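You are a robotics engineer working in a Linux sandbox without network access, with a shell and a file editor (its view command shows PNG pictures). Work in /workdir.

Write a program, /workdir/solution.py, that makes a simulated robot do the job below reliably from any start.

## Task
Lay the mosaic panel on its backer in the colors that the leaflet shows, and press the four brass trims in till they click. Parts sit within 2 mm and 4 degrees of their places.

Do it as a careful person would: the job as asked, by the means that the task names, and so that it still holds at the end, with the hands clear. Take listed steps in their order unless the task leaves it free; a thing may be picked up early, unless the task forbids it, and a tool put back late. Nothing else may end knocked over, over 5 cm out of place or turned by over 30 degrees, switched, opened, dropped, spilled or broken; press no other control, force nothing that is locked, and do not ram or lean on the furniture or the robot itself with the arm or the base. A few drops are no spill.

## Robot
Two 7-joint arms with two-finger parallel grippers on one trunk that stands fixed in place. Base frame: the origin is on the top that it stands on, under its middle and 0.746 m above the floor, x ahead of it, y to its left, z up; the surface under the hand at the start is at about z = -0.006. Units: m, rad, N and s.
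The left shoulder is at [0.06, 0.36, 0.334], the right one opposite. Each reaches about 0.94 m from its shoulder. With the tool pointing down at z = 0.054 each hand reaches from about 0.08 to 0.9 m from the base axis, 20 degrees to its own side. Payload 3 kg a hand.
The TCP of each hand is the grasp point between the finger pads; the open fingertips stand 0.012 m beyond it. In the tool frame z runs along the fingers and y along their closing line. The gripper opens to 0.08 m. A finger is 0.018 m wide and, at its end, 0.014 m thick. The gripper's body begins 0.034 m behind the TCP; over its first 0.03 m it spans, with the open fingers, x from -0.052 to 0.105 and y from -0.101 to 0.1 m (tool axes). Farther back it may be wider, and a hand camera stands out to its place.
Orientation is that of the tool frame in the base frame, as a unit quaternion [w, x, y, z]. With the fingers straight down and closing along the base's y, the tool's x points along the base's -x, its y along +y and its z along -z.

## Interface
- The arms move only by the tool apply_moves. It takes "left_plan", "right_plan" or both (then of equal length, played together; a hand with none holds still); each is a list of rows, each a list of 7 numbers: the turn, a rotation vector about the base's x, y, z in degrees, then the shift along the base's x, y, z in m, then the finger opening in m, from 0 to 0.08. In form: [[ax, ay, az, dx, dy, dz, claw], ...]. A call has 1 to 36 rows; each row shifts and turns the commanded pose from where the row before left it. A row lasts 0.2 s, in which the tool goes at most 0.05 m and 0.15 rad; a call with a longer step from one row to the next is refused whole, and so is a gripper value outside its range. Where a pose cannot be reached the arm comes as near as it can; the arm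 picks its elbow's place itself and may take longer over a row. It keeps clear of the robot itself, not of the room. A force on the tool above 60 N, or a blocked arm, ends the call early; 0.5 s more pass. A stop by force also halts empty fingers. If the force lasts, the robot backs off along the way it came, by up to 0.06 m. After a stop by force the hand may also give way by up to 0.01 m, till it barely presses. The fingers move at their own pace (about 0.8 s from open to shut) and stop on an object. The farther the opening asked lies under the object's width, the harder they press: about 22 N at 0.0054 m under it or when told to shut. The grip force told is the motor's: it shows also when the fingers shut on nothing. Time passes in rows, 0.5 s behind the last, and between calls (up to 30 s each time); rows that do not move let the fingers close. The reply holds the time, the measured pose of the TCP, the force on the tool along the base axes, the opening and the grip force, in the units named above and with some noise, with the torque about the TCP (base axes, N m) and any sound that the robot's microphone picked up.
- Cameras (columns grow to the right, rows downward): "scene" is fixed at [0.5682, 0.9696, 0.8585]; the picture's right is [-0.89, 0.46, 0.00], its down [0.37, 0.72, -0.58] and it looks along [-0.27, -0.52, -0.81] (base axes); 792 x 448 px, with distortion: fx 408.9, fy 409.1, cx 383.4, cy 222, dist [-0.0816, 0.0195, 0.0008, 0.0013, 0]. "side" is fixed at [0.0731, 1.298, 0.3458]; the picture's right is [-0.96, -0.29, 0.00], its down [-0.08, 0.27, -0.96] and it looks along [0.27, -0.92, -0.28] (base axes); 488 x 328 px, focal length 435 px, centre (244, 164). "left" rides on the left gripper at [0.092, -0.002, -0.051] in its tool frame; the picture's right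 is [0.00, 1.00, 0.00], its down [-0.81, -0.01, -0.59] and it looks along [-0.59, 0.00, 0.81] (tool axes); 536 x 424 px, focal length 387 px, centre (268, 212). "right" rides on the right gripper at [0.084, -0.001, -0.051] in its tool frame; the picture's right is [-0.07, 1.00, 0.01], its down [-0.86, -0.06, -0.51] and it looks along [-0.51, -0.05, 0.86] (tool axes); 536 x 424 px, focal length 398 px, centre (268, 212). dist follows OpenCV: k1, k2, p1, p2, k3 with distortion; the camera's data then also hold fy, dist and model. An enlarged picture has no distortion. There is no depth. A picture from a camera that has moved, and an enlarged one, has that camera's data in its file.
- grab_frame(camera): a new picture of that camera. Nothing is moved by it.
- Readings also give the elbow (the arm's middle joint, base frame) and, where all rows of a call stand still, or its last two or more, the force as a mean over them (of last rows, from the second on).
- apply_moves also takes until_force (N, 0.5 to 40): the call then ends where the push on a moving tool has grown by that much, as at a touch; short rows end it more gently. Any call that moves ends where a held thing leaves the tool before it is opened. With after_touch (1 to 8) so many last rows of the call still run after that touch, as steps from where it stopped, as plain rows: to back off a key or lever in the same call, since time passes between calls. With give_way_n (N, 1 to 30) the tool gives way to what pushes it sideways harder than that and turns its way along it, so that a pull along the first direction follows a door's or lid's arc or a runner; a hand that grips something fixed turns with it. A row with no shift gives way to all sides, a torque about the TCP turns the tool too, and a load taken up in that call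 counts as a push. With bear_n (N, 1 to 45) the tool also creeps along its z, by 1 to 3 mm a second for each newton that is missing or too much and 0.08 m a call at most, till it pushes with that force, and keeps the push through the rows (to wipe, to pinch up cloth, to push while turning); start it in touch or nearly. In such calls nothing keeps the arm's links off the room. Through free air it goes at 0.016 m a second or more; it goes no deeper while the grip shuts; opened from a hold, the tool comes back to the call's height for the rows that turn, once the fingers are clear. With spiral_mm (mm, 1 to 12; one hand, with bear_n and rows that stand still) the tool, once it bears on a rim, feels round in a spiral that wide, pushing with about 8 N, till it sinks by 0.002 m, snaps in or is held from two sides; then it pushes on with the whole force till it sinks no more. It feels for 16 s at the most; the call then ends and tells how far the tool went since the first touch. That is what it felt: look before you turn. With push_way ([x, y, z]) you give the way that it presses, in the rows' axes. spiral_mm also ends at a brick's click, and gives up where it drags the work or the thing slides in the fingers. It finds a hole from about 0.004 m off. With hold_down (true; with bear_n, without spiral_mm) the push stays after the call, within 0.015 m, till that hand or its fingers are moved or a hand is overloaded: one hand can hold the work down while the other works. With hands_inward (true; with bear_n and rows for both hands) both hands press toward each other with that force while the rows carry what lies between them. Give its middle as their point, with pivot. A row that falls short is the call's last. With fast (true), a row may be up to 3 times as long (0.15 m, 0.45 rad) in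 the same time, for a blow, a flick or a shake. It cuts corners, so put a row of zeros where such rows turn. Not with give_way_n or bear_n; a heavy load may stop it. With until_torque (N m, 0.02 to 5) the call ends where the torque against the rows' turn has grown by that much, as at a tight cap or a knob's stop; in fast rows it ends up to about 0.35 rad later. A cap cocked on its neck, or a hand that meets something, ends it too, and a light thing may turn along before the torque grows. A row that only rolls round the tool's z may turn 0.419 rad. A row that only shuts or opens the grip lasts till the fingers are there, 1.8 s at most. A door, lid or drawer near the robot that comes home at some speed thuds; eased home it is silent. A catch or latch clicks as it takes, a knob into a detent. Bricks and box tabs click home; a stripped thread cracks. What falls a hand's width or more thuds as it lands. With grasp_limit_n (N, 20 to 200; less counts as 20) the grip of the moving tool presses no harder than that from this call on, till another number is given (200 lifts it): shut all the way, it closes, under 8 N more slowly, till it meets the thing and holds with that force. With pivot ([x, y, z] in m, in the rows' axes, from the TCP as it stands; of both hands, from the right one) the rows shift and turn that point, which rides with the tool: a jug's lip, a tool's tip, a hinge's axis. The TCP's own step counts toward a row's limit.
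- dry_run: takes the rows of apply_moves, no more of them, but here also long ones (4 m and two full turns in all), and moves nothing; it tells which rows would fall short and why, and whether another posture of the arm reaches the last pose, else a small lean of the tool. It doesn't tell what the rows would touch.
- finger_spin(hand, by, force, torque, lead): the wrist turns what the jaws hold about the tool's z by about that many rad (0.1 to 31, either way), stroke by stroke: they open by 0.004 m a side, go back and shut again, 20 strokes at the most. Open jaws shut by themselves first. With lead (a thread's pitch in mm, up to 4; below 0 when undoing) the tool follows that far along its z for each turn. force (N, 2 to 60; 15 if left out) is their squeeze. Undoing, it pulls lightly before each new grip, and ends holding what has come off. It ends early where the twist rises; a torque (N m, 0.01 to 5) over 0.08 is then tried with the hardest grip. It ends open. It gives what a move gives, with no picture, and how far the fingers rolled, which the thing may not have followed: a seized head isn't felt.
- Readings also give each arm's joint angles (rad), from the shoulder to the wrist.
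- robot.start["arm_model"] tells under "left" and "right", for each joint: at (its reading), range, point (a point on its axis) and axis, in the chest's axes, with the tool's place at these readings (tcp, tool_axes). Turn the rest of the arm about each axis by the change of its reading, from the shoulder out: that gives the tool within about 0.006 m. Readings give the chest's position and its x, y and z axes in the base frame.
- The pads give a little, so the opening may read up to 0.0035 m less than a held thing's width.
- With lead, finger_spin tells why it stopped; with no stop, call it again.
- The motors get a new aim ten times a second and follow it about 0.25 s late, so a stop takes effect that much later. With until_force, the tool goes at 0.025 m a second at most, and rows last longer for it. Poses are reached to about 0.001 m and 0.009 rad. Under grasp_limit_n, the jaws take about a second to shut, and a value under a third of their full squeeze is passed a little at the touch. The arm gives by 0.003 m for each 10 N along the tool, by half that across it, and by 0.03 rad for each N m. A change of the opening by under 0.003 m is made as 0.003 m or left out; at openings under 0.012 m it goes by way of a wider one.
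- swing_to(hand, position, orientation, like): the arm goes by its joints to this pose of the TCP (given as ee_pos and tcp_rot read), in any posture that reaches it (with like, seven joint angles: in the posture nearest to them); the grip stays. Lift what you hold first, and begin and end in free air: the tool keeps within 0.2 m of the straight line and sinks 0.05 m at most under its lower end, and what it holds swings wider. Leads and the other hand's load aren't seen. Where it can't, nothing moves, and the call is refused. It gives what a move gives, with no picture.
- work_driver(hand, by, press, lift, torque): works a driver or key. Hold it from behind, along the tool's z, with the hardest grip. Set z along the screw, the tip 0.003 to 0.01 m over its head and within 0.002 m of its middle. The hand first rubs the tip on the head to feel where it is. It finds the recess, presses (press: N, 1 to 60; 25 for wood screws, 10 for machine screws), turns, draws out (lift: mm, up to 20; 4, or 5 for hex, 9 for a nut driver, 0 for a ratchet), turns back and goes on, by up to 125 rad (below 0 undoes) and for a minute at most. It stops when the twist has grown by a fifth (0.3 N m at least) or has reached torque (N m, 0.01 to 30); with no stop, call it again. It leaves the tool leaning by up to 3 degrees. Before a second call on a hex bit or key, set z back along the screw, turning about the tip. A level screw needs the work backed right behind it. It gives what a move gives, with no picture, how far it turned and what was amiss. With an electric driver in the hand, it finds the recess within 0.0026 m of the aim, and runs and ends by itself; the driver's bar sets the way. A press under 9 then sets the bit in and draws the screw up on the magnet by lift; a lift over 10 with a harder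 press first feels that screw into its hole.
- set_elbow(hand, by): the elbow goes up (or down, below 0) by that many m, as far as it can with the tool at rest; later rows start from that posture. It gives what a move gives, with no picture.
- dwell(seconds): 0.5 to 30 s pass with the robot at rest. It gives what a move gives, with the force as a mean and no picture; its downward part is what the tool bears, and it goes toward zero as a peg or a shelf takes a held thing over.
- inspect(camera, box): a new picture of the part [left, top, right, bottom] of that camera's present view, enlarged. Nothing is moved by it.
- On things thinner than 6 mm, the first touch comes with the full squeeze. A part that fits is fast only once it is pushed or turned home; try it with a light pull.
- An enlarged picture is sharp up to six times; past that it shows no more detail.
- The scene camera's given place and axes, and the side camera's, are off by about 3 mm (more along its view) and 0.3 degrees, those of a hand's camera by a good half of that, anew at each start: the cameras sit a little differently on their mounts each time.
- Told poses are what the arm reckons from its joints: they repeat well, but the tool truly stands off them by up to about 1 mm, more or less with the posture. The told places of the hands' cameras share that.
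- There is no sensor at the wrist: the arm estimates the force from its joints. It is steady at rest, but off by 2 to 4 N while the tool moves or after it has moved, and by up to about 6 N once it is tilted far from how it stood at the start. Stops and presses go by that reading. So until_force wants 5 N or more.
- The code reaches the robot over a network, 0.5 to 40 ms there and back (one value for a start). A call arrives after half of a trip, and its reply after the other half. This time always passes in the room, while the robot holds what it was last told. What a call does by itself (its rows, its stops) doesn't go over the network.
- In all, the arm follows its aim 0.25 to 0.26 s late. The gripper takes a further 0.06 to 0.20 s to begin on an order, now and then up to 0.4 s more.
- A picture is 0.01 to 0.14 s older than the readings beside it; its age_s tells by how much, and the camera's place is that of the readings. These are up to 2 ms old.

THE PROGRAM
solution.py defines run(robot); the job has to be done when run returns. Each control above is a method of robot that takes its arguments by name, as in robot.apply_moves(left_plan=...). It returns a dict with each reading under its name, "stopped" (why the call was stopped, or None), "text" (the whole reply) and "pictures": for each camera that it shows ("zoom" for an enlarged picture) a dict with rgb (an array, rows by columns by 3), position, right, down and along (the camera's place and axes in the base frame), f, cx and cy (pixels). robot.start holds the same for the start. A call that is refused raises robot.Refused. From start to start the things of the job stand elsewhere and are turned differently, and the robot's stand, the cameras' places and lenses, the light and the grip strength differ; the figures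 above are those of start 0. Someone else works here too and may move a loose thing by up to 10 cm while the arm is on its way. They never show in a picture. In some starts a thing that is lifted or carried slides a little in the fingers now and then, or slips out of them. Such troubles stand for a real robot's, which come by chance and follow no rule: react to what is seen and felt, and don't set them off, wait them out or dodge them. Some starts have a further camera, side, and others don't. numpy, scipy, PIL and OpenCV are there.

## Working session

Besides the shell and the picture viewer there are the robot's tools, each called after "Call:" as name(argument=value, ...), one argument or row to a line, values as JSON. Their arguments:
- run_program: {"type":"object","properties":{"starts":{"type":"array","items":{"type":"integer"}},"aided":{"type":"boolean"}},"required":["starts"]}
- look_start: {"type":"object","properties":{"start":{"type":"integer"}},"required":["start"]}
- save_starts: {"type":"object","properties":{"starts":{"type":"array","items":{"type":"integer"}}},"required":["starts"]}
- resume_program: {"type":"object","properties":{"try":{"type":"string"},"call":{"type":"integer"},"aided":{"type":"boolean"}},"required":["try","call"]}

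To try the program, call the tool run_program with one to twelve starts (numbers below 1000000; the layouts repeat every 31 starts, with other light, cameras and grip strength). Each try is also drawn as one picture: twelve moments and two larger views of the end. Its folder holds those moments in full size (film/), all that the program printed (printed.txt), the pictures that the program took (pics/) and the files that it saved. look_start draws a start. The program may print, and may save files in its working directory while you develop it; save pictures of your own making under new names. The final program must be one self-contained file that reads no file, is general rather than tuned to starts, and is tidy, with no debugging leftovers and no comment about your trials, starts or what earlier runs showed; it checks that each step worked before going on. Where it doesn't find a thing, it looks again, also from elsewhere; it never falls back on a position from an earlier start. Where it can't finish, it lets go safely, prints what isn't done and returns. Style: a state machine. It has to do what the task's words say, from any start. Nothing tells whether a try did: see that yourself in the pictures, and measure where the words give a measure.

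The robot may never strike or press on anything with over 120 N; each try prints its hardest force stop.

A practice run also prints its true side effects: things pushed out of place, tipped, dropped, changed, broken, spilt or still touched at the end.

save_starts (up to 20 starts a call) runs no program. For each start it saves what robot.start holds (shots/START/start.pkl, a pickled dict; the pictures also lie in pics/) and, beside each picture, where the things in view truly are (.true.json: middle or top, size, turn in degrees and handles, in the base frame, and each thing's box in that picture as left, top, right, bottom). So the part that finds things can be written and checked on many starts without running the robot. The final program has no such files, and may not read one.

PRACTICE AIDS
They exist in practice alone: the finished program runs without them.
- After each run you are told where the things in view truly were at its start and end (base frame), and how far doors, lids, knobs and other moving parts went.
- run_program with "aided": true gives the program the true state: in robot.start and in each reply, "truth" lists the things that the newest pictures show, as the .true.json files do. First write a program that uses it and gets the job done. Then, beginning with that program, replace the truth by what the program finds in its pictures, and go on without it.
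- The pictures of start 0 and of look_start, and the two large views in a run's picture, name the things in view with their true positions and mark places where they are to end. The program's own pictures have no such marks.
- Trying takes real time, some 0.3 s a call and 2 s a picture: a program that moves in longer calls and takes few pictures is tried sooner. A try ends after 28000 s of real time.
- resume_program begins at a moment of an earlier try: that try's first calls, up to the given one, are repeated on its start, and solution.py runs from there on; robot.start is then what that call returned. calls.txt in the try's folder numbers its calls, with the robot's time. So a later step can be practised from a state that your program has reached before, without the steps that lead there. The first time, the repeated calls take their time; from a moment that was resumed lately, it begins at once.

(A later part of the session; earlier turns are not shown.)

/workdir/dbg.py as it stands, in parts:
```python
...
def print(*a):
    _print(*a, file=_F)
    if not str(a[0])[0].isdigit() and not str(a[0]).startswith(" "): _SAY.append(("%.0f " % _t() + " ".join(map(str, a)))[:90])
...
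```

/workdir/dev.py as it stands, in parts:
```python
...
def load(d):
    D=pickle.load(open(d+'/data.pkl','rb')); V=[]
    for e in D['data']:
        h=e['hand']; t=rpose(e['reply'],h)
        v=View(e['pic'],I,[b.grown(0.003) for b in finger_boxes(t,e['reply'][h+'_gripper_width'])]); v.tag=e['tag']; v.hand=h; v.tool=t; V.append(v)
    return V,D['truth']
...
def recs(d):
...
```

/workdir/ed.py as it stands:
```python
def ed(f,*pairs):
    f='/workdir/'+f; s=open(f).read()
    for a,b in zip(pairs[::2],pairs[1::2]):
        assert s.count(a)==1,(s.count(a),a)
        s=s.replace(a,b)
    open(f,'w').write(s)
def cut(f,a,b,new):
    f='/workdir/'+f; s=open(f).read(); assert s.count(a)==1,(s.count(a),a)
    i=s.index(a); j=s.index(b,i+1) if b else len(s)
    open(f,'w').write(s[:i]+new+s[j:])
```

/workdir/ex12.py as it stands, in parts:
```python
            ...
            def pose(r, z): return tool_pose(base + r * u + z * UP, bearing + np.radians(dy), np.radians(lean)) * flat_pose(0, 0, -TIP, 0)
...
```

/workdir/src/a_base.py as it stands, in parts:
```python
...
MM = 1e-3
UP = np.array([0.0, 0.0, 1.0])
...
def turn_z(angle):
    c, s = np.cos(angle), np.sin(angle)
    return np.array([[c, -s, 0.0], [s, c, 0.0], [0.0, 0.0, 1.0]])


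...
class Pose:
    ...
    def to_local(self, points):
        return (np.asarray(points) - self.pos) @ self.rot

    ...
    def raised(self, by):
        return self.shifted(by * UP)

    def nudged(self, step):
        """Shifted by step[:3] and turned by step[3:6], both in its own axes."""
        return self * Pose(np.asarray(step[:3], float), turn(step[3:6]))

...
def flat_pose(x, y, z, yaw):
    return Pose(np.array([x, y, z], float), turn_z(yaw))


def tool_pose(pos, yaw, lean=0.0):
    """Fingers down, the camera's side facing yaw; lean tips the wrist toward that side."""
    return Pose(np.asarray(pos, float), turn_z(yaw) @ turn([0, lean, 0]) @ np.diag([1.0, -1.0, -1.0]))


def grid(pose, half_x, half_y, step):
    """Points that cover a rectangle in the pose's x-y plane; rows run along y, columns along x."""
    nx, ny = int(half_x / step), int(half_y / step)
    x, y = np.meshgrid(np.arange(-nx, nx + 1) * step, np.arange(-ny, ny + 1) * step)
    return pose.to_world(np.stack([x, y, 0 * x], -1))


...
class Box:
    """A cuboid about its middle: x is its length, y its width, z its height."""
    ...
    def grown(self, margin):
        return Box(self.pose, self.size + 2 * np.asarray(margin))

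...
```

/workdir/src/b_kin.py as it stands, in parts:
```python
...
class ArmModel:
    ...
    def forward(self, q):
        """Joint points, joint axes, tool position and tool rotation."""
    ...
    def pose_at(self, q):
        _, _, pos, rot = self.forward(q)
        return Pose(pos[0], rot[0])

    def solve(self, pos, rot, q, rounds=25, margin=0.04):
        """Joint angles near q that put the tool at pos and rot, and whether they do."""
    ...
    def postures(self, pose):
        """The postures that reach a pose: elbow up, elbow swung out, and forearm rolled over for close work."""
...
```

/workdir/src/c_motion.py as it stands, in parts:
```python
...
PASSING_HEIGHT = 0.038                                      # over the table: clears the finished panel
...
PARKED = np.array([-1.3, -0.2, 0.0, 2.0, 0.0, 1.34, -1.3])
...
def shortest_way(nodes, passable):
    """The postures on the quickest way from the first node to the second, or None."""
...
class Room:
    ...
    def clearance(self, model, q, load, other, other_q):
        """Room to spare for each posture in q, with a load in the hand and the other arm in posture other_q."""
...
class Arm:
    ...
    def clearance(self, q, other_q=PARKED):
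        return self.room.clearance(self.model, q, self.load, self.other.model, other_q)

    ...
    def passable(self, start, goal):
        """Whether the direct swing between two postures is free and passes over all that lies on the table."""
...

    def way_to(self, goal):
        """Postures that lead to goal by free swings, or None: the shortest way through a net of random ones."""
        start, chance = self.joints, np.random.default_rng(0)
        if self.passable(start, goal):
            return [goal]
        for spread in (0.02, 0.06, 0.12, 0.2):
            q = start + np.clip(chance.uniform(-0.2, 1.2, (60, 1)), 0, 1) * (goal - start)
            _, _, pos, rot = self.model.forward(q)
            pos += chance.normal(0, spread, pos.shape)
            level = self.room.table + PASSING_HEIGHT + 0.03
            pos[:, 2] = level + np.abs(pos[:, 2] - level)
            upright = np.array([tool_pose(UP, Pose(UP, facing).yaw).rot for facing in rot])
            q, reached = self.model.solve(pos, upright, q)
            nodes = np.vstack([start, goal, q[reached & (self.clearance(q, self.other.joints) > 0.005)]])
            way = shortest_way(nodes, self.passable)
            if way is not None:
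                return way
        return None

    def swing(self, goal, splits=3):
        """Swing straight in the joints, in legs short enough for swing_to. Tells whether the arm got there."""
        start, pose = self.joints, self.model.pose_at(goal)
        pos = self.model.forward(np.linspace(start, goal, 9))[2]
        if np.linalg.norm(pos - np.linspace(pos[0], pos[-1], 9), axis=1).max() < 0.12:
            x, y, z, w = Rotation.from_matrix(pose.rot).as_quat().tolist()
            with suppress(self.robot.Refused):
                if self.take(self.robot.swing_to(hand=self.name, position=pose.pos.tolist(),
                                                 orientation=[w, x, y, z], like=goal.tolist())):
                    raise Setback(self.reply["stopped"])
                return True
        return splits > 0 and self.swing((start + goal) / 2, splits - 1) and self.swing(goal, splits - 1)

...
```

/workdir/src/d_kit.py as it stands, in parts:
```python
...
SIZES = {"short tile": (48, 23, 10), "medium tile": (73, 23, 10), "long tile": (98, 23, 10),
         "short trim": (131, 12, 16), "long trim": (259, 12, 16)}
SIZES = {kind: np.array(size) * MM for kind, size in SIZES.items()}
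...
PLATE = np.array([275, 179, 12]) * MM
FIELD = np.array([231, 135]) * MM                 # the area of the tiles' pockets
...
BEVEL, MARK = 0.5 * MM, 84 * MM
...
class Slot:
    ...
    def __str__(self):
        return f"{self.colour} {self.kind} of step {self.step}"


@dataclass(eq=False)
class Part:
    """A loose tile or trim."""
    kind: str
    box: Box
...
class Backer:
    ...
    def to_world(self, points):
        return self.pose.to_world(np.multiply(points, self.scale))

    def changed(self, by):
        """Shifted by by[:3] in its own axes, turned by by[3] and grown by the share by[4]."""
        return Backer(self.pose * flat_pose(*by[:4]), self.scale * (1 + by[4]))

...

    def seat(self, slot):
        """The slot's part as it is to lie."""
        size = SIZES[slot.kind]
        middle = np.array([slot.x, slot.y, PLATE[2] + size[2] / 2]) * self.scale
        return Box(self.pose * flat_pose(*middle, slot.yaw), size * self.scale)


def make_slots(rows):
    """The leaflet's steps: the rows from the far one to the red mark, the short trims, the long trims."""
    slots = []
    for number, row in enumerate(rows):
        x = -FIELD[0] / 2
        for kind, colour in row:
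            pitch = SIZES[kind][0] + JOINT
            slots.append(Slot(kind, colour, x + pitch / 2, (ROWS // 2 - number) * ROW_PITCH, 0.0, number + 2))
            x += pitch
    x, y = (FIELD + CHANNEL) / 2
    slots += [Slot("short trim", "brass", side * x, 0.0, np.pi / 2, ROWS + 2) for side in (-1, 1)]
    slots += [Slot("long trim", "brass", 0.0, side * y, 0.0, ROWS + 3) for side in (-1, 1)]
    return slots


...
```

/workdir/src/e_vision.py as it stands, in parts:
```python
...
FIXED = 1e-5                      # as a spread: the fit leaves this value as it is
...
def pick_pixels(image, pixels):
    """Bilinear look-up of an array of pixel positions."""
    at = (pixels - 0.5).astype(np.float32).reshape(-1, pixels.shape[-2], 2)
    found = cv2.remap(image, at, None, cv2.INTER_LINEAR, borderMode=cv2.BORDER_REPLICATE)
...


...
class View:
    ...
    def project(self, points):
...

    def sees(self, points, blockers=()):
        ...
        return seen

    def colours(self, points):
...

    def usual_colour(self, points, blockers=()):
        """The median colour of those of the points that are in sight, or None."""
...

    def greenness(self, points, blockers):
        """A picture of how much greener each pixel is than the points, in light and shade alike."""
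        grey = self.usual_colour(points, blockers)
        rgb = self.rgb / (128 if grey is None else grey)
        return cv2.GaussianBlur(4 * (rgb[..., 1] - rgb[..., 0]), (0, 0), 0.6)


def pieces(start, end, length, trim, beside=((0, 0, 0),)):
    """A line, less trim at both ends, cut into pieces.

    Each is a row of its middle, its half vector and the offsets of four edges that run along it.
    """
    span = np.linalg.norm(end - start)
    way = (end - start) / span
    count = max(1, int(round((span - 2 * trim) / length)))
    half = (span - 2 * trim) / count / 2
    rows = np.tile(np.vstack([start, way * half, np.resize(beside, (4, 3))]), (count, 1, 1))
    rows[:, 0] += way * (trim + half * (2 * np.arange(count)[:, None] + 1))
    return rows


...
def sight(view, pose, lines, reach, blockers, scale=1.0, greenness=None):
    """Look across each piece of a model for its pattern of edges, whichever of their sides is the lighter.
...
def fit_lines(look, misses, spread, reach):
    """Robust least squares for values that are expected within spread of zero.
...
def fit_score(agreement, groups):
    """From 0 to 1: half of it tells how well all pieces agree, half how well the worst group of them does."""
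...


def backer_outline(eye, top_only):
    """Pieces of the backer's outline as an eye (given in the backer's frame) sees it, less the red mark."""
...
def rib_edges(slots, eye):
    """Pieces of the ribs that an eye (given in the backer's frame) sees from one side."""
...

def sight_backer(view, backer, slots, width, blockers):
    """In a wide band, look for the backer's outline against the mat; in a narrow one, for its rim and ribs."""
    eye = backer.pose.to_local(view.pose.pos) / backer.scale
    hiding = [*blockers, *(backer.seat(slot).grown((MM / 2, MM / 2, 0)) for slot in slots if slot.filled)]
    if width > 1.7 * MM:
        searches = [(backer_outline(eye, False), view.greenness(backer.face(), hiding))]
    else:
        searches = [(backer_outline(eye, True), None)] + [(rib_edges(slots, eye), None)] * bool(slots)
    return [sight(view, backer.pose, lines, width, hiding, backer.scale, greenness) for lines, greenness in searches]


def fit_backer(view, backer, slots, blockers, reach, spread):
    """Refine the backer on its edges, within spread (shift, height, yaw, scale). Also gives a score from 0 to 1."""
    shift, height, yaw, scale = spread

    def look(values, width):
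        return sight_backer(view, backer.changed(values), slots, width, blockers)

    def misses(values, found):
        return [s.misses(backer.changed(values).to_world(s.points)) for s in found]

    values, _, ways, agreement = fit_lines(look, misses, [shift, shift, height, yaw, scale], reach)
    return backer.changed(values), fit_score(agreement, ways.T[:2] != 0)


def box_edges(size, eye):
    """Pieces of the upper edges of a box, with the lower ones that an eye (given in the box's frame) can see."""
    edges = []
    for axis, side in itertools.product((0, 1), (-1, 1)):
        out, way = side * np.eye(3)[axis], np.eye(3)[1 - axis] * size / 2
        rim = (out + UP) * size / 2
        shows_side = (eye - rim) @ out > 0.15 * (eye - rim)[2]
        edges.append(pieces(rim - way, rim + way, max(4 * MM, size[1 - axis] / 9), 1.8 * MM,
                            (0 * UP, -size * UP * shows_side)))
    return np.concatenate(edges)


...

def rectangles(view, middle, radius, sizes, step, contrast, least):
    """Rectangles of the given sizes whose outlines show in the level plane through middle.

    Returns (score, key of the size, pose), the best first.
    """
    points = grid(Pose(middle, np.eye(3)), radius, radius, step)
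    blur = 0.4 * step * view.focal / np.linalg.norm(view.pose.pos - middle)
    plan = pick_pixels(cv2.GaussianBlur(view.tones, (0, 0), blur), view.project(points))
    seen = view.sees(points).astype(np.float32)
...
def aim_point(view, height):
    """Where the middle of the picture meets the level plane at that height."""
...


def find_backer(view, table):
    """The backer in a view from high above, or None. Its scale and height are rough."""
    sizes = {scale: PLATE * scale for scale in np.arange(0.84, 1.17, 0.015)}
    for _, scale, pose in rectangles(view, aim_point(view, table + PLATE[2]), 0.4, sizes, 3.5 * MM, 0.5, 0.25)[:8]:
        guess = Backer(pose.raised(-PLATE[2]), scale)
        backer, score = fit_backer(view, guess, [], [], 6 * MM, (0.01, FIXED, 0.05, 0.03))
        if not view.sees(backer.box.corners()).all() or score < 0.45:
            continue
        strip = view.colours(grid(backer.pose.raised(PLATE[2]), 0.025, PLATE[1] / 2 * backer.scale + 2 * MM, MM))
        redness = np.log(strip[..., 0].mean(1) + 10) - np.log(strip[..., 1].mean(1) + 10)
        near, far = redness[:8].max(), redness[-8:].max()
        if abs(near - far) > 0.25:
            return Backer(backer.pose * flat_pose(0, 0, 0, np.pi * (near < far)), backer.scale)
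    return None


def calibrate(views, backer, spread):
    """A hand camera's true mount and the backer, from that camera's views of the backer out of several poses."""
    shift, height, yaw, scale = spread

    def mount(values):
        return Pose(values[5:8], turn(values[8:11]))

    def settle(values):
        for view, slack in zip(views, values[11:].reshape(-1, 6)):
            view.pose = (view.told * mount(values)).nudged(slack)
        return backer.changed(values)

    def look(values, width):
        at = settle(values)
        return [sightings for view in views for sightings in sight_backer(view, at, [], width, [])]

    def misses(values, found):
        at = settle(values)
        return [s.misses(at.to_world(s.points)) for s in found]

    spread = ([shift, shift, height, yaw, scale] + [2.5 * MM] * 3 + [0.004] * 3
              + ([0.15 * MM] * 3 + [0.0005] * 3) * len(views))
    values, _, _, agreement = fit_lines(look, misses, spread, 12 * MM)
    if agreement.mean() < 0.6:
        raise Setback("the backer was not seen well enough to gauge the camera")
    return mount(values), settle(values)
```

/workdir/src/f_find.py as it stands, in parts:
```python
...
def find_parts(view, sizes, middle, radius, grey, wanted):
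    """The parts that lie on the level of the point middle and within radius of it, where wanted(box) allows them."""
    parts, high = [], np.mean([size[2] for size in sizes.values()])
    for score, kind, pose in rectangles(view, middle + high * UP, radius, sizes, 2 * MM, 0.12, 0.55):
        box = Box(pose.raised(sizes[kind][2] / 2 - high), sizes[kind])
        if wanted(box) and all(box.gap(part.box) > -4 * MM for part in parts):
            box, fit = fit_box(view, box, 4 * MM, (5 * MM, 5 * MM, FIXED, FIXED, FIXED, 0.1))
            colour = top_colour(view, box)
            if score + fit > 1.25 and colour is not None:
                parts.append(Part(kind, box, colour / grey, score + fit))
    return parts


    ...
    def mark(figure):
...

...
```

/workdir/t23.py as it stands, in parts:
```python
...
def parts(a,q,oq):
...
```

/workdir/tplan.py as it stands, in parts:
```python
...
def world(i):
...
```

```bash
cd /workdir && cat > t36.py <<'E'
from tplan import *
import os
def setq(a,q): a.reply=dict(a.reply); a.reply[a.name+'_joint angles']=np.array(q)
def cases():
    C=[]; r=np.random.default_rng(1)
    for i in (1,5,10,2):
        A,b,P,bench=world(i)
        for k in range(24):
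            h=int(b.pose.pos[1]<0.2) if k%4 else int(b.pose.pos[1]>0.2); a=A[h]
            kind=r.choice([None,None,'long tile','short trim','long trim'])
            a.load=kind and Box(flat_pose(0,0,0.014,0),SIZES[kind])
            Q=[]
            while len(Q)<2:
                p=np.array([r.uniform(0.12,0.46),b.pose.pos[1]+r.uniform(-.37,.42),0.012+0.04])
                q,s=a.postures([tool_pose(p-0.03*UP,y:=r.uniform(-np.pi,np.pi)),tool_pose(p,y)],MM)
                if len(q): Q.append(q[s.argmin()])
            if k%3==0 and not kind: Q[1]=PARKED
            C.append((i,h,kind,*Q))
    return C
if not os.path.exists('ways.pkl'): pickle.dump(cases(),open('ways.pkl','wb'))
C=pickle.load(open('ways.pkl','rb')); W={i:world(i) for i in (1,5,10,2)}
R=[]
for i,h,kind,s,g in C:
    A=W[i][0]; a=A[h]; a.load=kind and Box(flat_pose(0,0,0.014,0),SIZES[kind]); setq(a,s); setq(a.other,PARKED)
    t=time.time(); w=a.way_to(g); t=time.time()-t
    R.append((w is None,t,0 if w is None else len(w),0 if w is None else np.abs(np.diff(np.vstack([s,w]),axis=0)).max(1).sum()-np.abs(s-g).max()))
    if w is None: print('fail',i,h,kind,s.round(2),g.round(2),a.model.pose_at(s).pos.round(2),a.model.pose_at(g).pos.round(2))
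R=np.array(R); print(len(R),'fail',R[:,0].sum(),'cpu mean %.2f max %.1f'%(R[:,1].mean(),R[:,1].max()),'legs %.2f'%R[:,2].mean(),'extra mean %.2f max %.1f'%(R[:,3].mean(),R[:,3].max()))
E
OMP_NUM_THREADS=1 python t36.py
```

```text
fail 10 1 long trim [ 1.46  0.7  -0.31  1.87  0.34  0.63  1.81] [-0.04  0.31 -0.59  2.69 -2.42 -0.26  1.19] [0.31 0.22 0.05] [ 0.29 -0.47  0.05]
96 fail 1.0 cpu mean 0.36 max 3.0 legs 2.00 extra mean 0.28 max 2.7
```

```bash
cd /workdir && rm ways.pkl && python - <<'E'
from ed import *
ed('t36.py',"                q,s=a.postures","                if not Q: p[:2]=a.model.shoulder[:2]+turn_z(r.uniform(-1.2,1.2))[:2,0]*r.uniform(.2,.33)\n                q,s=a.postures")
E
OMP_NUM_THREADS=1 python t36.py
python - <<'E'
from ed import *
cut('src/c_motion.py','    def way_to(self, goal):','    def swing(self',
'''    def steps_from(self, q, toward, chance):
        """Random postures not far from those in q, and which of them are free."""
        seeds = q + chance.uniform(0, 0.6, (len(q), 1)) * (toward - q) + chance.normal(0, 0.15, q.shape)
        pos, (_, _, ahead, rot) = self.model.forward(q)[2], self.model.forward(seeds)
        pos += chance.uniform(0, 1, (len(q), 1)) * (ahead - pos)
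        pos += chance.uniform(0, 0.12, (len(q), 1)) * chance.normal(UP, 1, pos.shape)
        pos[:, 2] = np.maximum(pos[:, 2], self.room.table + PASSING_HEIGHT + 0.035)
        q, reached = self.model.solve(pos, np.array([tool_pose(UP, Pose(UP, one).yaw).rot for one in rot]), seeds, 12)
        return q, reached & (self.clearance(q, self.other.joints) > 0.005)

    def way_to(self, goal):
        """Postures that lead to goal by free swings, or None. Random trees grow from both ends till they meet."""
        if self.passable(self.joints, goal):
            return [goal]
        trees, chance = [[[self.joints]], [[goal]]], np.random.default_rng(len(self.barred))
        for _ in range(40):
            trees.sort(key=len)
            ends, far_ends = (np.array([branch[-1] for branch in tree]) for tree in trees)
            roots = chance.integers(len(ends), size=20)
            steps, free = self.steps_from(ends[roots], chance.choice(far_ends, 20), chance)
            for root, q in zip(roots[free], steps[free]):
                if self.passable(ends[root], q):
                    trees[0].append(trees[0][root] + [q])
                    for far in np.argsort(np.linalg.norm(far_ends - q, axis=1))[:2]:
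                        if self.passable(q, far_ends[far]):
                            nodes = [self.joints, goal, *trees[0][-1][1:], *trees[1][far][1:]]
                            return shortest_way(np.array(nodes), self.passable)
        return None

''')
E
OMP_NUM_THREADS=1 python t36.py
```

```text
fail 1 1 short trim [-0.44  0.27 -0.58  2.74 -2.41 -0.22 -2.04] [ 0.81  0.19  0.    2.81 -0.    0.13 -1.85] [ 0.22 -0.53  0.05] [ 0.31 -0.1   0.05]
fail 5 1 long trim [ 0.52  0.4  -0.96  2.75 -2.   -0.36 -3.4 ] [ 1.04  0.5   0.    2.2  -0.    0.44  1.86] [ 0.32 -0.41  0.05] [0.34 0.12 0.05]
fail 5 1 None [-0.64  0.22  0.56  2.83  2.4  -0.17  1.45] [-1.3  -0.2   0.    2.    0.    1.34 -1.3 ] [ 0.26 -0.43  0.05] [ 0.19 -0.84  0.45]
fail 10 1 None [ 1.1   0.27 -0.58  2.74 -2.41 -0.23  1.53] [-1.3  -0.2   0.    2.    0.    1.34 -1.3 ] [ 0.24 -0.2   0.05] [ 0.19 -0.84  0.45]
fail 10 1 long trim [-0.5   0.32 -0.59  2.66 -2.43 -0.28 -2.94] [ 0.98  0.39 -0.    2.42  0.    0.33 -0.36] [ 0.22 -0.56  0.05] [0.33 0.04 0.05]
fail 10 1 long tile [ 0.73  0.37 -1.05  2.85 -1.87 -0.33 -3.35] [ 0.78  0.22 -0.    2.76  0.    0.16 -1.54] [ 0.3  -0.37  0.05] [ 0.33 -0.09  0.05]
96 fail 6.0 cpu mean 0.34 max 2.4 legs 2.12 extra mean 0.44 max 4.5
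fail 5 1 long trim [ 0.52  0.4  -0.96  2.75 -2.   -0.36 -3.4 ] [ 1.04  0.5   0.    2.2  -0.    0.44  1.86] [ 0.32 -0.41  0.05] [0.34 0.12 0.05]
fail 5 1 None [-0.64  0.22  0.56  2.83  2.4  -0.17  1.45] [-1.3  -0.2   0.    2.    0.    1.34 -1.3 ] [ 0.26 -0.43  0.05] [ 0.19 -0.84  0.45]
fail 5 1 short trim [-0.83  0.12  0.42  3.   -0.89  0.06 -2.66] [ 1.23  0.62  0.    1.98 -0.    0.55 -0.84] [ 0.33 -0.4   0.05] [0.26 0.21 0.05]
96 fail 3.0 cpu mean 0.09 max 1.1 legs 2.19 extra mean 0.72 max 3.3
```

```bash
cd /workdir && python - <<'E'
from ed import *
ed('src/c_motion.py',"        q, reached = self.model.solve(pos, np.array([tool_pose(UP, Pose(UP, one).yaw).rot for one in rot]), seeds, 12)\n        return q, reached & (self.clearance(q, self.other.joints) > 0.005)",
"        q, _ = self.model.solve(pos, np.array([tool_pose(UP, Pose(UP, one).yaw).rot for one in rot]), seeds, 6, 0.06)\n        return q, self.clearance(q, self.other.joints) > 0.01","range(40):\n            trees","range(120):\n            trees","chance.normal(0, 0.15, q.shape)","chance.normal(0, 0.25, q.shape)")
E
OMP_NUM_THREADS=1 python t36.py
```

```text
96 fail 0.0 cpu mean 0.07 max 0.5 legs 2.20 extra mean 1.03 max 4.4
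```

```bash
cd /workdir && python - <<'E'
from ed import *
cut('src/c_motion.py','    def steps_from(','    def swing(self',
'''    def steps_from(self, q, toward, chance):
        """Random postures not far from those in q, with the hand about upright; an empty hand tends upward."""
        seeds = q + chance.uniform(0, 0.6, (len(q), 1)) * (toward - q) + chance.normal(0, 0.2, q.shape)
        pos, (_, _, ahead, rot) = self.model.forward(q)[2], self.model.forward(seeds)
        pos += chance.uniform(0, 1, (len(q), 1)) * (ahead - pos)
        pos += chance.uniform(0, 0.12, (len(q), 1)) * chance.normal(0 if self.load else UP, 1, pos.shape)
        pos[:, 2] = np.maximum(pos[:, 2], self.room.table + PASSING_HEIGHT + 0.035)
        upright = np.array([tool_pose(UP, Pose(UP, facing).yaw).rot for facing in rot])
        return self.model.solve(pos, upright, seeds, rounds=6, margin=0.06)[0]

    def detours(self, goal):
        """Sets of postures by way of which goal is reached: random trees grow from both ends till they meet."""
        trees, chance = [[[self.joints]], [[goal]]], np.random.default_rng(len(self.barred))
        for _ in range(120):
            trees.sort(key=len)
            ends, far_ends = (np.array([branch[-1] for branch in tree]) for tree in trees)
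            roots = chance.integers(len(ends), size=20)
            steps = self.steps_from(ends[roots], chance.choice(far_ends, 20), chance)
            for root, q, spare in zip(roots, steps, self.clearance(steps, self.other.joints)):
                if spare > 0.01 and self.passable(ends[root], q):
                    trees[0].append(trees[0][root] + [q])
                    far = np.linalg.norm(far_ends - q, axis=1).argmin()
                    if self.passable(q, far_ends[far]):
                        yield trees[0][-1][1:] + trees[1][far][1:]

    def way_to(self, goal):
        """Postures that lead to goal by free swings, or None."""
        if self.passable(self.joints, goal):
            return [goal]
        stops = [q for detour in itertools.islice(self.detours(goal), 10) for q in detour]
        return shortest_way(np.array([self.joints, goal, *stops]), self.passable)

''')
E
OMP_NUM_THREADS=1 python t36.py
```

```text
fail 5 1 short trim [-0.83  0.12  0.42  3.   -0.89  0.06 -2.66] [ 1.23  0.62  0.    1.98 -0.    0.55 -0.84] [ 0.33 -0.4   0.05] [0.26 0.21 0.05]
96 fail 1.0 cpu mean 0.53 max 13.6 legs 2.23 extra mean 0.56 max 4.0
```

```bash
cd /workdir && python - <<'E'
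from ed import *
ed('src/c_motion.py',"self.detours(goal), 10)","self.detours(goal), 6)","""        seeds = q + chance.uniform(0, 0.6, (len(q), 1)) * (toward - q) + chance.normal(0, 0.2, q.shape)
""","""        along, twist, follow, stray = chance.uniform(0, 1, (4, len(q), 1))
        seeds = q + 0.6 * along * (toward - q) + twist * chance.normal(0, 0.4, q.shape)
""","""        pos += chance.uniform(0, 1, (len(q), 1)) * (ahead - pos)
        pos += chance.uniform(0, 0.12, (len(q), 1)) * chance.normal(0 if self.load else UP, 1, pos.shape)
""","""        pos += follow * (ahead - pos) + 0.12 * stray * chance.normal(0 if self.load else UP, 1, pos.shape)
""")
E
OMP_NUM_THREADS=1 python t36.py
```

```text
fail 5 1 short trim [-0.83  0.12  0.42  3.   -0.89  0.06 -2.66] [ 1.23  0.62  0.    1.98 -0.    0.55 -0.84] [ 0.33 -0.4   0.05] [0.26 0.21 0.05]
96 fail 1.0 cpu mean 0.25 max 3.6 legs 2.20 extra mean 0.65 max 4.0
```

```bash
cd /workdir && python - <<'E'
from ed import *
cut('src/e_vision.py','    def greenness(self','def pieces(',
'''    def greenness(self, points):
        """A picture that is 1 where it is as green as at the points, and 0 where it is grey or redder."""
        mat = self.usual_colour(points)
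        rgb = np.log(cv2.GaussianBlur(self.rgb, (0, 0), 0.6) / (128 if mat is None else mat) + 0.1)
        return np.clip(1 + (rgb[..., 1] - rgb[..., 0]) / 0.28, 0, 1)


''')
cut('src/e_vision.py','def sight_backer(','def fit_backer(',
'''def sight_backer(view, backer, slots, width, blockers):
    """In a wide band, look for the backer's outline against the mat; in a narrow one, for its rim, ribs and parts."""
    eye = backer.pose.to_local(view.pose.pos) / backer.scale
    laid = [slot for slot in slots if slot.filled]
    hiding = [*blockers, *(backer.seat(slot).grown((MM / 2, MM / 2, -MM / 2)) for slot in laid)]
    if width > 1.7 * MM:
        lines, greenness = [backer_outline(eye, False)], view.greenness(backer.ring(12 * MM))
    else:
        lines, greenness = [backer_outline(eye, True), rib_edges(slots, eye)], None
        lines += [box_edges(slot.box, eye) for slot in laid]
    return sight(view, backer.pose, np.concatenate(lines), width, hiding, backer.scale, greenness)


''')
ed('src/e_vision.py',"        return sight_backer(view, backer.changed(values), slots, width, blockers)","        return [sight_backer(view, backer.changed(values), slots, width, blockers)]",
"        return [sightings for view in views for sightings in sight_backer(view, at, [], width, [])]","        return [sight_backer(view, at, slots, width, []) for view in views]",
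"def calibrate(views, backer, spread):","def calibrate(views, backer, slots, spread):")
cut('src/e_vision.py','def box_edges(','def rectangles(',
'''def fit_box(views, box, reach, spread):
    """Refine a box on its edges, within spread (three shifts, three turns). Also gives a score from 0 to 1."""
    own = Box(flat_pose(0, 0, 0, 0), box.size)

    def look(values, width):
        at = box.pose.nudged(values)
        return [sight(view, at, box_edges(own, at.to_local(view.pose.pos)), width, []) for view in views]

    def misses(values, found):
        return [s.misses(box.pose.nudged(values).to_world(s.points)) for s in found]

    values, points, _, agreement = fit_lines(look, misses, spread, reach)
    sides = (points / (box.size - BEVEL)).T[:2]
    return Box(box.pose.nudged(values), box.size), fit_score(agreement, np.vstack([sides, -sides]) > 0.5)


''')
ed('src/e_vision.py',"def sight_backer(",'''def box_edges(box, eye):
    """Pieces of the upper edges of a level box, with the lower ones that an eye can see."""
    edges, size = [], box.size - 0.6 * BEVEL
    for axis, side in itertools.product((0, 1), (-1, 1)):
        out, way = side * box.pose.rot[:, axis], box.pose.rot[:, 1 - axis] * size[1 - axis] / 2
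        rim = box.pose.pos + (out * size[axis] + UP * size[2]) / 2
        shows_side = (eye - rim) @ out > 0.15 * (eye - rim)[2]
        edges.append(pieces(rim - way, rim + way, max(4 * MM, size[1 - axis] / 9), 1.8 * MM,
                            (0 * UP, -size * UP * shows_side)))
    return np.concatenate(edges)


def sight_backer(''',"lines += [box_edges(slot.box, eye) for slot in laid]","lines += [box_edges(slot.box, slot.box.pose.pos + UP) for slot in laid]",
"fit_box(view, box, 4 * MM,","fit_box([view], box, 4 * MM,")
ed('src/d_kit.py','''        return f"{self.colour} {self.kind} of step {self.step}"
''','''        return f"{self.colour} {self.kind} of step {self.step}"

    @property
    def box(self):
        """Its part as it is to lie, in the backer's frame."""
        return Box(flat_pose(self.x, self.y, PLATE[2] + SIZES[self.kind][2] / 2, self.yaw), SIZES[self.kind])
''')
cut('src/d_kit.py','    def seat(self, slot):','def make_slots','''    def ring(self, outside):
        """Points round the plate, that far outside it."""
        corners = (PLATE / 2 + outside) * [[1, 1, 0], [-1, 1, 0], [-1, -1, 0], [1, -1, 0]]
        return self.to_world(np.linspace(corners, np.roll(corners, 1, 0), 30) + PLATE[2] * UP)

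    def seat(self, slot):
        """The slot's part as it is to lie."""
        box = slot.box
        return Box(self.pose * Pose(box.pose.pos * self.scale, box.pose.rot), box.size * self.scale)


''')
cut('src/f_find.py','def find_backer(','def calibrate(',
'''def mark_contrast(view, backer):
    """How much redder the rim of the backer is at the place of the mark than beside it."""
    strip = grid(flat_pose(0, 3 * MM - PLATE[1] / 2, PLATE[2], 0), FIELD[0] / 2, 6 * MM, MM)
    red, green, blue = np.log(view.colours(backer.to_world(strip)) + 10).transpose(2, 0, 1)
    redness, x = (red - green - np.abs(green - blue) / 2).max(0), np.abs(strip[0, :, 0])
    return np.percentile(redness[x < 0.4 * MARK], 30) - np.percentile(redness[x > 0.6 * MARK], 70)


def find_backer(view, table, scales):
    """The backer in a view from high above, or None: a rectangle that is less green than the mat, with a red mark."""
    sizes = {scale: PLATE * scale for scale in scales}
    for _, scale, pose in rectangles(view, aim_point(view, table + PLATE[2]), 0.4, sizes, 3.5 * MM, 0.5, 0.2)[:30]:
        guess = Backer(pose.raised(-PLATE[2]), scale)
        greenness = view.greenness(guess.ring(12 * MM))
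        if (not view.sees(guess.box.corners()).all()
                or pick_pixels(greenness, view.project(guess.ring(-12 * MM))).mean() > 0.5):
            continue
        backer, score = fit_backer(view, guess, [], [], 6 * MM, (0.01, FIXED, 0.05, FIXED + np.std(scales)))
        backer = max(backer, backer.changed([0, 0, 0, np.pi, 0]), key=lambda way: mark_contrast(view, way))
        if score > 0.45 and mark_contrast(view, backer) > 0.2:
            return backer
    return None


''')
E
grep -n "def find_backer\|def rectangles" src/*.py
cat > t31.py <<'E'
from dev import *
for d in sys.argv[1:]:
    V=recs(d); tb=None
    V=[v for v in V if v.state in('find','scout','survey')]
    for v in V:
        t=[t for t in v.truth if 'backer' in t['name']]; v.tb=t[0] if t else None
    seen=[]
    for v in V:
        key=(*v.pose.pos.round(2),sum(s.filled for s in v.slots))
        if key in seen: continue
        seen.append(key)
        inview=False
        if v.tb:
            tb=Backer(flat_pose(*v.tb['centre'][:2],v.tb['foot_top_z'][0],np.radians(v.tb['yaw'])),v.tb['size'][0]/.275); inview=v.sees(tb.box.corners()).all()
        t=time.time(); b=find_backer(v,0.0,np.arange(0.84,1.17,0.015)); t=time.time()-t
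        if b or inview:
            g=pick_pixels(v.greenness(tb.ring(12*MM)),v.project(tb.ring(-12*MM))).mean() if v.tb else -1
            print(d,v.n,key[-1],inview,'green %.2f'%g,b and ('%.2f'%mark_contrast(v,b),v.tb and ((b.pose.pos-tb.pose.pos)[:2]/MM).round(0),'%.2f'%b.scale),'%.1fs'%t)
    print(len(seen))
E
(OMP_NUM_THREADS=1 python t31.py 027_start2 027_start0 027_start5 > o1.txt & OMP_NUM_THREADS=1 python t31.py 027_start3 027_start1 027_start4 > o2.txt; wait; cat o1.txt o2.txt)
```

```text
src/e_vision.py:229:def rectangles(view, middle, radius, sizes, step, contrast, least):
src/e_vision.py:273:def find_backer(view, table):Traceback (most recent call last):
  File "<stdin>", line 47, in <module>
  File "/workdir/ed.py", line 4, in ed
    assert s.count(a)==1,(s.count(a),a)
           ^^^^^^^^^^^^^
AssertionError: (0, 'fit_box(view, box, 4 * MM,')
Traceback (most recent call last):
  File "/workdir/t31.py", line 15, in <module>
    t=time.time(); b=find_backer(v,0.0,np.arange(0.84,1.17,0.015)); t=time.time()-t
                     ~~~~~~~~~~~^^^^^^^^^^^^^^^^^^^^^^^^^^^^^^^^^^
TypeError: find_backer() takes 2 positional arguments but 3 were given
Traceback (most recent call last):
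  File "/workdir/t31.py", line 15, in <module>
    t=time.time(); b=find_backer(v,0.0,np.arange(0.84,1.17,0.015)); t=time.time()-t
                     ~~~~~~~~~~~^^^^^^^^^^^^^^^^^^^^^^^^^^^^^^^^^^
TypeError: find_backer() takes 2 positional arguments but 3 were given
```

```bash
cd /workdir && python - <<'E'
from ed import *
ed('src/e_vision.py',"def sight_backer(",'''def box_edges(box, eye):
    """Pieces of the upper edges of a level box, with the lower ones that an eye can see."""
    edges, size = [], box.size - 0.6 * BEVEL
    for axis, side in itertools.product((0, 1), (-1, 1)):
        out, way = side * box.pose.rot[:, axis], box.pose.rot[:, 1 - axis] * size[1 - axis] / 2
        rim = box.pose.pos + (out * size[axis] + UP * size[2]) / 2
        shows_side = (eye - rim) @ out > 0.15 * (eye - rim)[2]
        edges.append(pieces(rim - way, rim + way, max(4 * MM, size[1 - axis] / 9), 1.8 * MM,
                            (0 * UP, -size * UP * shows_side)))
    return np.concatenate(edges)


def sight_backer(''',"lines += [box_edges(slot.box, eye) for slot in laid]","lines += [box_edges(slot.box, slot.box.pose.pos + UP) for slot in laid]")
ed('src/f_find.py',"fit_box(view, box, 4 * MM,","fit_box([view], box, 4 * MM,")
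ed('src/d_kit.py','''        return f"{self.colour} {self.kind} of step {self.step}"
''','''        return f"{self.colour} {self.kind} of step {self.step}"

    @property
    def box(self):
        """Its part as it is to lie, in the backer's frame."""
        return Box(flat_pose(self.x, self.y, PLATE[2] + SIZES[self.kind][2] / 2, self.yaw), SIZES[self.kind])
''')
cut('src/d_kit.py','    def seat(self, slot):','def make_slots','''    def ring(self, outside):
        """Points round the plate, that far outside it."""
        corners = (PLATE / 2 + outside) * [[1, 1, 0], [-1, 1, 0], [-1, -1, 0], [1, -1, 0]]
        return self.to_world(np.linspace(corners, np.roll(corners, 1, 0), 30) + PLATE[2] * UP)

    def seat(self, slot):
        """The slot's part as it is to lie."""
        box = slot.box
        return Box(self.pose * Pose(box.pose.pos * self.scale, box.pose.rot), box.size * self.scale)


''')
cut('src/e_vision.py','def find_backer(','def calibrate(',
'''def mark_contrast(view, backer):
    """How much redder the rim of the backer is at the place of the mark than beside it."""
    strip = grid(flat_pose(0, 3 * MM - PLATE[1] / 2, PLATE[2], 0), FIELD[0] / 2, 6 * MM, MM)
    red, green, blue = np.log(view.colours(backer.to_world(strip)) + 10).transpose(2, 0, 1)
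    redness, x = (red - green - np.abs(green - blue) / 2).max(0), np.abs(strip[0, :, 0])
    return np.percentile(redness[x < 0.4 * MARK], 30) - np.percentile(redness[x > 0.6 * MARK], 70)


def find_backer(view, table, scales):
    """The backer in a view from high above, or None: a rectangle that is less green than the mat, with a red mark."""
    sizes = {scale: PLATE * scale for scale in scales}
    for _, scale, pose in rectangles(view, aim_point(view, table + PLATE[2]), 0.4, sizes, 3.5 * MM, 0.5, 0.2)[:30]:
        guess = Backer(pose.raised(-PLATE[2]), scale)
        greenness = view.greenness(guess.ring(12 * MM))
        if (not view.sees(guess.box.corners()).all()
                or pick_pixels(greenness, view.project(guess.ring(-12 * MM))).mean() > 0.5):
            continue
        backer, score = fit_backer(view, guess, [], [], 6 * MM, (0.01, FIXED, 0.05, FIXED + np.std(scales)))
        backer = max(backer, backer.changed([0, 0, 0, np.pi, 0]), key=lambda way: mark_contrast(view, way))
        if score > 0.45 and mark_contrast(view, backer) > 0.2:
            return backer
    return None


''')
E
(OMP_NUM_THREADS=1 python t31.py 027_start2 027_start0 027_start5 > o1.txt & OMP_NUM_THREADS=1 python t31.py 027_start3 027_start1 027_start4 > o2.txt; wait; cat o1.txt o2.txt | sed 's/027_start//;s/array//')
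```

```text
2 12 0 True green 0.19 ('0.61', ([-1.,  5.]), '0.97') 1.3s
2 13 0 True green 0.18 ('0.66', ([-0.,  0.]), '0.97') 1.3s
2 23 0 False green 0.17 ('0.62', ([-3.,  4.]), '0.97') 1.4s
2 24 0 True green 0.17 ('0.69', ([-3., -1.]), '0.97') 1.4s
2 34 0 True green 0.20 ('0.68', ([0., 1.]), '0.97') 1.5s
2 35 0 True green 0.19 ('0.63', ([ 1., -4.]), '0.97') 1.6s
2 58 0 False green 0.20 ('0.78', ([-10., -13.]), '0.89') 1.5s
2 59 0 False green 0.18 ('0.67', ([ -2., -15.]), '0.97') 1.5s
2 62 0 True green 0.19 ('0.66', ([-2.,  2.]), '0.97') 1.5s
2 64 0 True green 0.20 ('0.61', ([-2.,  6.]), '0.97') 1.4s
2 65 0 True green 0.17 ('0.67', ([-2.,  1.]), '0.97') 1.4s
2 75 0 True green 0.14 ('0.84', ([0., 1.]), '0.97') 1.5s
2 78 0 True green 0.18 ('0.72', ([-0., -0.]), '0.97') 1.4s
2 79 0 True green 0.18 ('0.68', ([-1.,  3.]), '0.97') 1.5s
2 80 0 False green 0.22 ('0.63', ([-9., 16.]), '0.90') 1.5s
49
0 3 0 False green 0.41 ('0.63', ([-0., -3.]), '0.89') 1.4s
0 4 0 True green 0.44 ('0.66', ([-2.,  2.]), '0.92') 1.4s
0 6 0 True green 0.43 ('0.67', ([-2.,  3.]), '0.92') 1.6s
0 7 0 True green 0.44 ('0.66', ([-2.,  1.]), '0.92') 1.4s
0 18 0 True green 0.45 ('0.71', ([-1., -0.]), '0.91') 1.5s
0 22 0 True green 0.44 ('0.66', ([-2.,  2.]), '0.92') 1.5s
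0 44 5 True green 0.46 ('0.71', ([-1., -1.]), '0.91') 1.5s
0 47 5 True green 0.51 ('0.63', ([-2.,  0.]), '0.92') 1.4s
0 48 5 True green 0.49 ('0.61', ([1., 4.]), '0.89') 1.4s
0 54 5 True green 0.48 ('0.61', ([-2.,  1.]), '0.92') 1.5s
0 58 5 False green 0.46 ('0.74', ([-1., -0.]), '0.91') 1.4s
0 61 5 True green 0.47 ('0.67', ([-3., -0.]), '0.91') 1.4s
0 76 5 True green 0.49 ('0.63', ([-2.,  0.]), '0.92') 1.6s
0 77 5 True green 0.49 ('0.60', ([2., 4.]), '0.89') 1.6s
0 81 5 True green 0.50 ('0.62', ([-2.,  1.]), '0.92') 1.5s
0 82 5 False green 0.51 ('0.65', ([-11.,  -9.]), '0.84') 1.5s
0 90 5 True green 0.50 ('0.64', ([-2.,  0.]), '0.92') 1.4s
0 91 5 True green 0.52 ('0.64', ([-2.,  2.]), '0.92') 1.5s
0 95 5 True green 0.48 ('0.64', ([-2.,  1.]), '0.92') 1.5s
0 104 5 True green 0.49 ('0.65', ([-3.,  1.]), '0.92') 1.6s
0 109 5 True green 0.44 ('0.68', ([-7., 11.]), '0.86') 1.6s
0 110 5 True green 0.50 ('0.66', ([-2.,  1.]), '0.92') 1.6s
82
5 0 0 True green 0.17 ('0.61', ([-6.,  3.]), '0.94') 1.5s
5 2 0 True green 0.15 ('0.63', ([-6.,  4.]), '0.94') 1.6s
5 16 0 True green 0.21 ('0.75', ([2., 1.]), '0.94') 1.4s
5 18 0 True green 0.29 ('0.64', ([ 1., -0.]), '0.94') 1.5s
5 19 0 True green 0.32 ('0.63', ([1., 0.]), '0.94') 1.3s
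5 21 0 False green 0.19 ('0.48', ([ 0., 13.]), '0.88') 1.4s
5 34 4 True green 0.18 ('0.80', ([0., 1.]), '0.94') 1.5s
5 37 4 True green 0.24 ('0.68', ([1., 1.]), '0.94') 1.5s
5 62 13 True green 0.12 ('0.70', ([-1.,  1.]), '0.94') 1.5s
5 64 13 True green 0.32 ('0.65', ([ 1., -0.]), '0.94') 1.6s
5 65 13 True green 0.22 ('0.67', ([1., 1.]), '0.94') 1.5s
5 84 18 True green 0.05 ('0.33', ([ 1., -5.]), '0.91') 1.3s
5 86 18 True green 0.04 ('0.58', ([-0.,  0.]), '0.94') 1.4s
5 87 18 True green 0.04 ('0.62', ([-13., -13.]), '0.83') 1.6s
5 88 18 True green 0.05 ('0.60', ([-1., -0.]), '0.94') 1.3s
5 90 18 True green 0.06 ('0.37', ([ 2., -4.]), '0.91') 1.3s
5 92 18 True green 0.03 ('0.58', ([-0.,  1.]), '0.94') 1.3s
5 93 18 True green 0.04 ('0.62', ([-12., -13.]), '0.83') 1.6s
5 94 18 True green 0.04 ('0.36', ([3., 5.]), '0.91') 1.5s
5 96 18 True green 0.06 ('0.59', ([-0.,  0.]), '0.94') 1.5s
36
3 27 0 True green 0.47 ('0.59', ([ 1., -4.]), '1.03') 1.5s
3 30 0 True green 0.46 ('0.62', ([1., 1.]), '1.06') 1.2s
3 40 0 True green 0.43 ('0.60', ([-0., -1.]), '1.05') 1.5s
3 42 0 True green 0.42 ('0.63', ([-0., -0.]), '1.05') 1.4s
3 62 0 True green 0.43 ('0.60', ([-1., -1.]), '1.06') 1.4s
3 65 0 True green 0.44 ('0.58', ([-1., -0.]), '1.05') 1.5s
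3 73 0 True green 0.37 ('0.65', ([-0., -1.]), '1.06') 1.4s
3 76 0 False green 0.47 ('0.61', ([-4., -6.]), '1.01') 1.5s
58
1 0 0 True green 0.48 ('0.68', ([-1.,  7.]), '0.97') 1.5s
1 2 0 True green 0.51 ('0.68', ([-1.,  8.]), '0.97') 1.5s
1 3 0 True green 0.49 ('0.70', ([-1.,  5.]), '0.97') 1.6s
1 4 0 True green 0.47 ('0.64', ([-4., -2.]), '0.97') 1.5s
1 18 0 True green 0.45 ('0.65', ([-1., -3.]), '0.97') 1.5s
1 19 0 True green 0.42 ('0.65', ([-1., -1.]), '0.97') 1.5s
1 20 0 False green 0.53 ('0.66', ([-8., 11.]), '0.90') 1.6s
1 39 5 True green 0.43 ('0.76', ([-0.,  0.]), '0.97') 1.5s
1 42 5 True green 0.51 ('0.62', ([-0.,  1.]), '0.97') 1.4s
1 43 5 True green 0.48 ('0.65', ([-0.,  3.]), '0.97') 1.5s
1 72 15 True green 0.44 ('0.72', ([-1.,  1.]), '0.97') 1.5s
1 75 15 True green 0.43 ('0.64', ([-1., -0.]), '0.97') 1.4s
1 76 15 True green 0.43 ('0.67', ([-1.,  2.]), '0.97') 1.4s
1 80 15 True green 0.45 ('0.80', ([-1.,  1.]), '0.97') 1.4s
1 83 15 True green 0.46 ('0.66', ([-1., -1.]), '0.97') 1.5s
1 84 15 True green 0.42 ('0.66', ([-2.,  1.]), '0.97') 1.5s
1 90 15 True green 0.48 ('0.66', ([-2., -1.]), '0.98') 1.6s
1 91 15 True green 0.43 ('0.66', ([-2.,  0.]), '0.97') 1.6s
43
4 0 0 True green 0.45 ('0.72', ([-3.,  5.]), '0.95') 1.7s
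4 2 0 True green 0.44 ('0.73', ([-5.,  9.]), '0.92') 1.6s
4 3 0 True green 0.46 ('0.73', ([-4.,  3.]), '0.95') 1.5s
4 18 0 True green 0.45 ('0.57', ([-2., -4.]), '0.95') 1.4s
4 28 1 False green 0.39 ('0.59', ([-12., -16.]), '0.84') 1.6s
4 29 1 True green 0.39 ('0.63', ([-2.,  0.]), '0.95') 1.5s
4 37 1 True green 0.43 ('0.64', ([-2.,  1.]), '0.95') 1.5s
4 43 1 True green 0.47 ('0.69', ([-11.,  19.]), '0.85') 1.8s
4 52 1 False green 0.43 ('0.57', ([-13., -18.]), '0.84') 1.5s
4 53 1 False green 0.36 ('0.59', ([-13., -16.]), '0.84') 1.7s
4 54 1 True green 0.43 ('0.63', ([-2.,  1.]), '0.95') 1.5s
4 59 1 True green 0.46 ('0.72', ([-2.,  4.]), '0.95') 1.5s
4 60 1 True green 0.47 ('0.71', ([-12., -13.]), '0.84') 1.5s
4 61 1 True green 0.43 ('0.55', ([-13., -17.]), '0.84') 1.7s
4 70 1 True green 0.41 ('0.60', ([-2.,  2.]), '0.95') 1.5s
4 74 1 False green 0.41 ('0.69', ([-11.,  20.]), '0.85') 1.5s
4 75 1 True green 0.47 ('0.73', ([-2.,  4.]), '0.95') 1.6s
4 76 1 False green 0.44 ('0.72', ([-12., -12.]), '0.85') 1.5s
4 90 1 True green 0.46 ('0.77', ([-5.,  8.]), '0.93') 1.4s
4 91 1 False green 0.45 ('0.76', ([-8., 12.]), '0.88') 1.3s
73
```

```bash
cd /workdir && python - <<'E'
from ed import *
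ed('src/e_vision.py',"/ 0.28, 0, 1)","/ 0.2, 0, 1)")
cut('src/e_vision.py','def find_backer(','def calibrate(',
'''def mat_contrast(view, backer):
    """How much greener it is just outside the backer's rim than just inside, on the second worst of its sides."""
    outside, inside = (np.log(view.colours(backer.ring(by)) + 10) @ [-1, 1, 0] for by in (8 * MM, -6 * MM))
    return np.sort(np.median(outside - inside, 0))[1]


def find_backer(view, table, scales):
    """The backer in a view from high above, or None: a rectangle that is less green than the mat, with a red mark."""
    sizes = {scale: PLATE * scale for scale in scales}
    for _, scale, pose in rectangles(view, aim_point(view, table + PLATE[2]), 0.4, sizes, 3.5 * MM, 0.5, 0.2)[:30]:
        guess = Backer(pose.raised(-PLATE[2]), scale)
        if view.sees(guess.ring(10 * MM)).mean() > 0.9 and mat_contrast(view, guess) > 0.05:
            backer, score = fit_backer(view, guess, [], [], 7 * MM, (0.01, FIXED, 0.05, FIXED + np.std(scales)))
            backer = max(backer, backer.changed([0, 0, 0, np.pi, 0]), key=lambda way: mark_contrast(view, way))
            if score > 0.5 and mark_contrast(view, backer) > 0.25:
                return backer
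    return None


''')
ed('t31.py',"g=pick_pixels(v.greenness(tb.ring(12*MM)),v.project(tb.ring(-12*MM))).mean() if v.tb else -1","g=mat_contrast(v,tb) if v.tb else -1\n            G.append(g)\n            if b and v.tb and np.abs((b.pose.pos-tb.pose.pos)[:2]).max()<0.007 and abs(b.scale/tb.scale-1)<0.03: continue","    seen=[]","    seen=[];G=[]","print(len(seen))","print(len(seen),len(G),'%.2f'%min(G))")
E
(OMP_NUM_THREADS=1 python t31.py 027_start2 027_start0 027_start5 > o1.txt & OMP_NUM_THREADS=1 python t31.py 027_start3 027_start1 027_start4 > o2.txt; wait; cat o1.txt o2.txt | sed 's/027_start//;s/array//')
```

```text
49 13 0.19
0 109 5 True green 0.14 None 1.4s
82 22 0.13
5 87 18 True green 0.40 None 1.6s
5 93 18 True green 0.43 None 1.8s
36 19 0.15
3 27 0 True green 0.13 ('0.60', ([ 0., -8.]), '1.06') 1.5s
58 9 0.12
1 0 0 True green 0.12 ('0.68', ([-1.,  7.]), '0.97') 1.4s
1 2 0 True green 0.12 ('0.68', ([-1.,  8.]), '0.97') 1.5s
1 18 0 True green 0.12 None 1.6s
43 18 0.11
4 18 0 True green 0.14 None 1.4s
4 43 1 True green 0.13 None 1.7s
4 60 1 True green 0.13 ('0.70', ([ 1., -2.]), '0.92') 1.6s
4 61 1 True green 0.14 None 1.6s
4 90 1 True green 0.14 None 1.6s
73 15 0.13
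```

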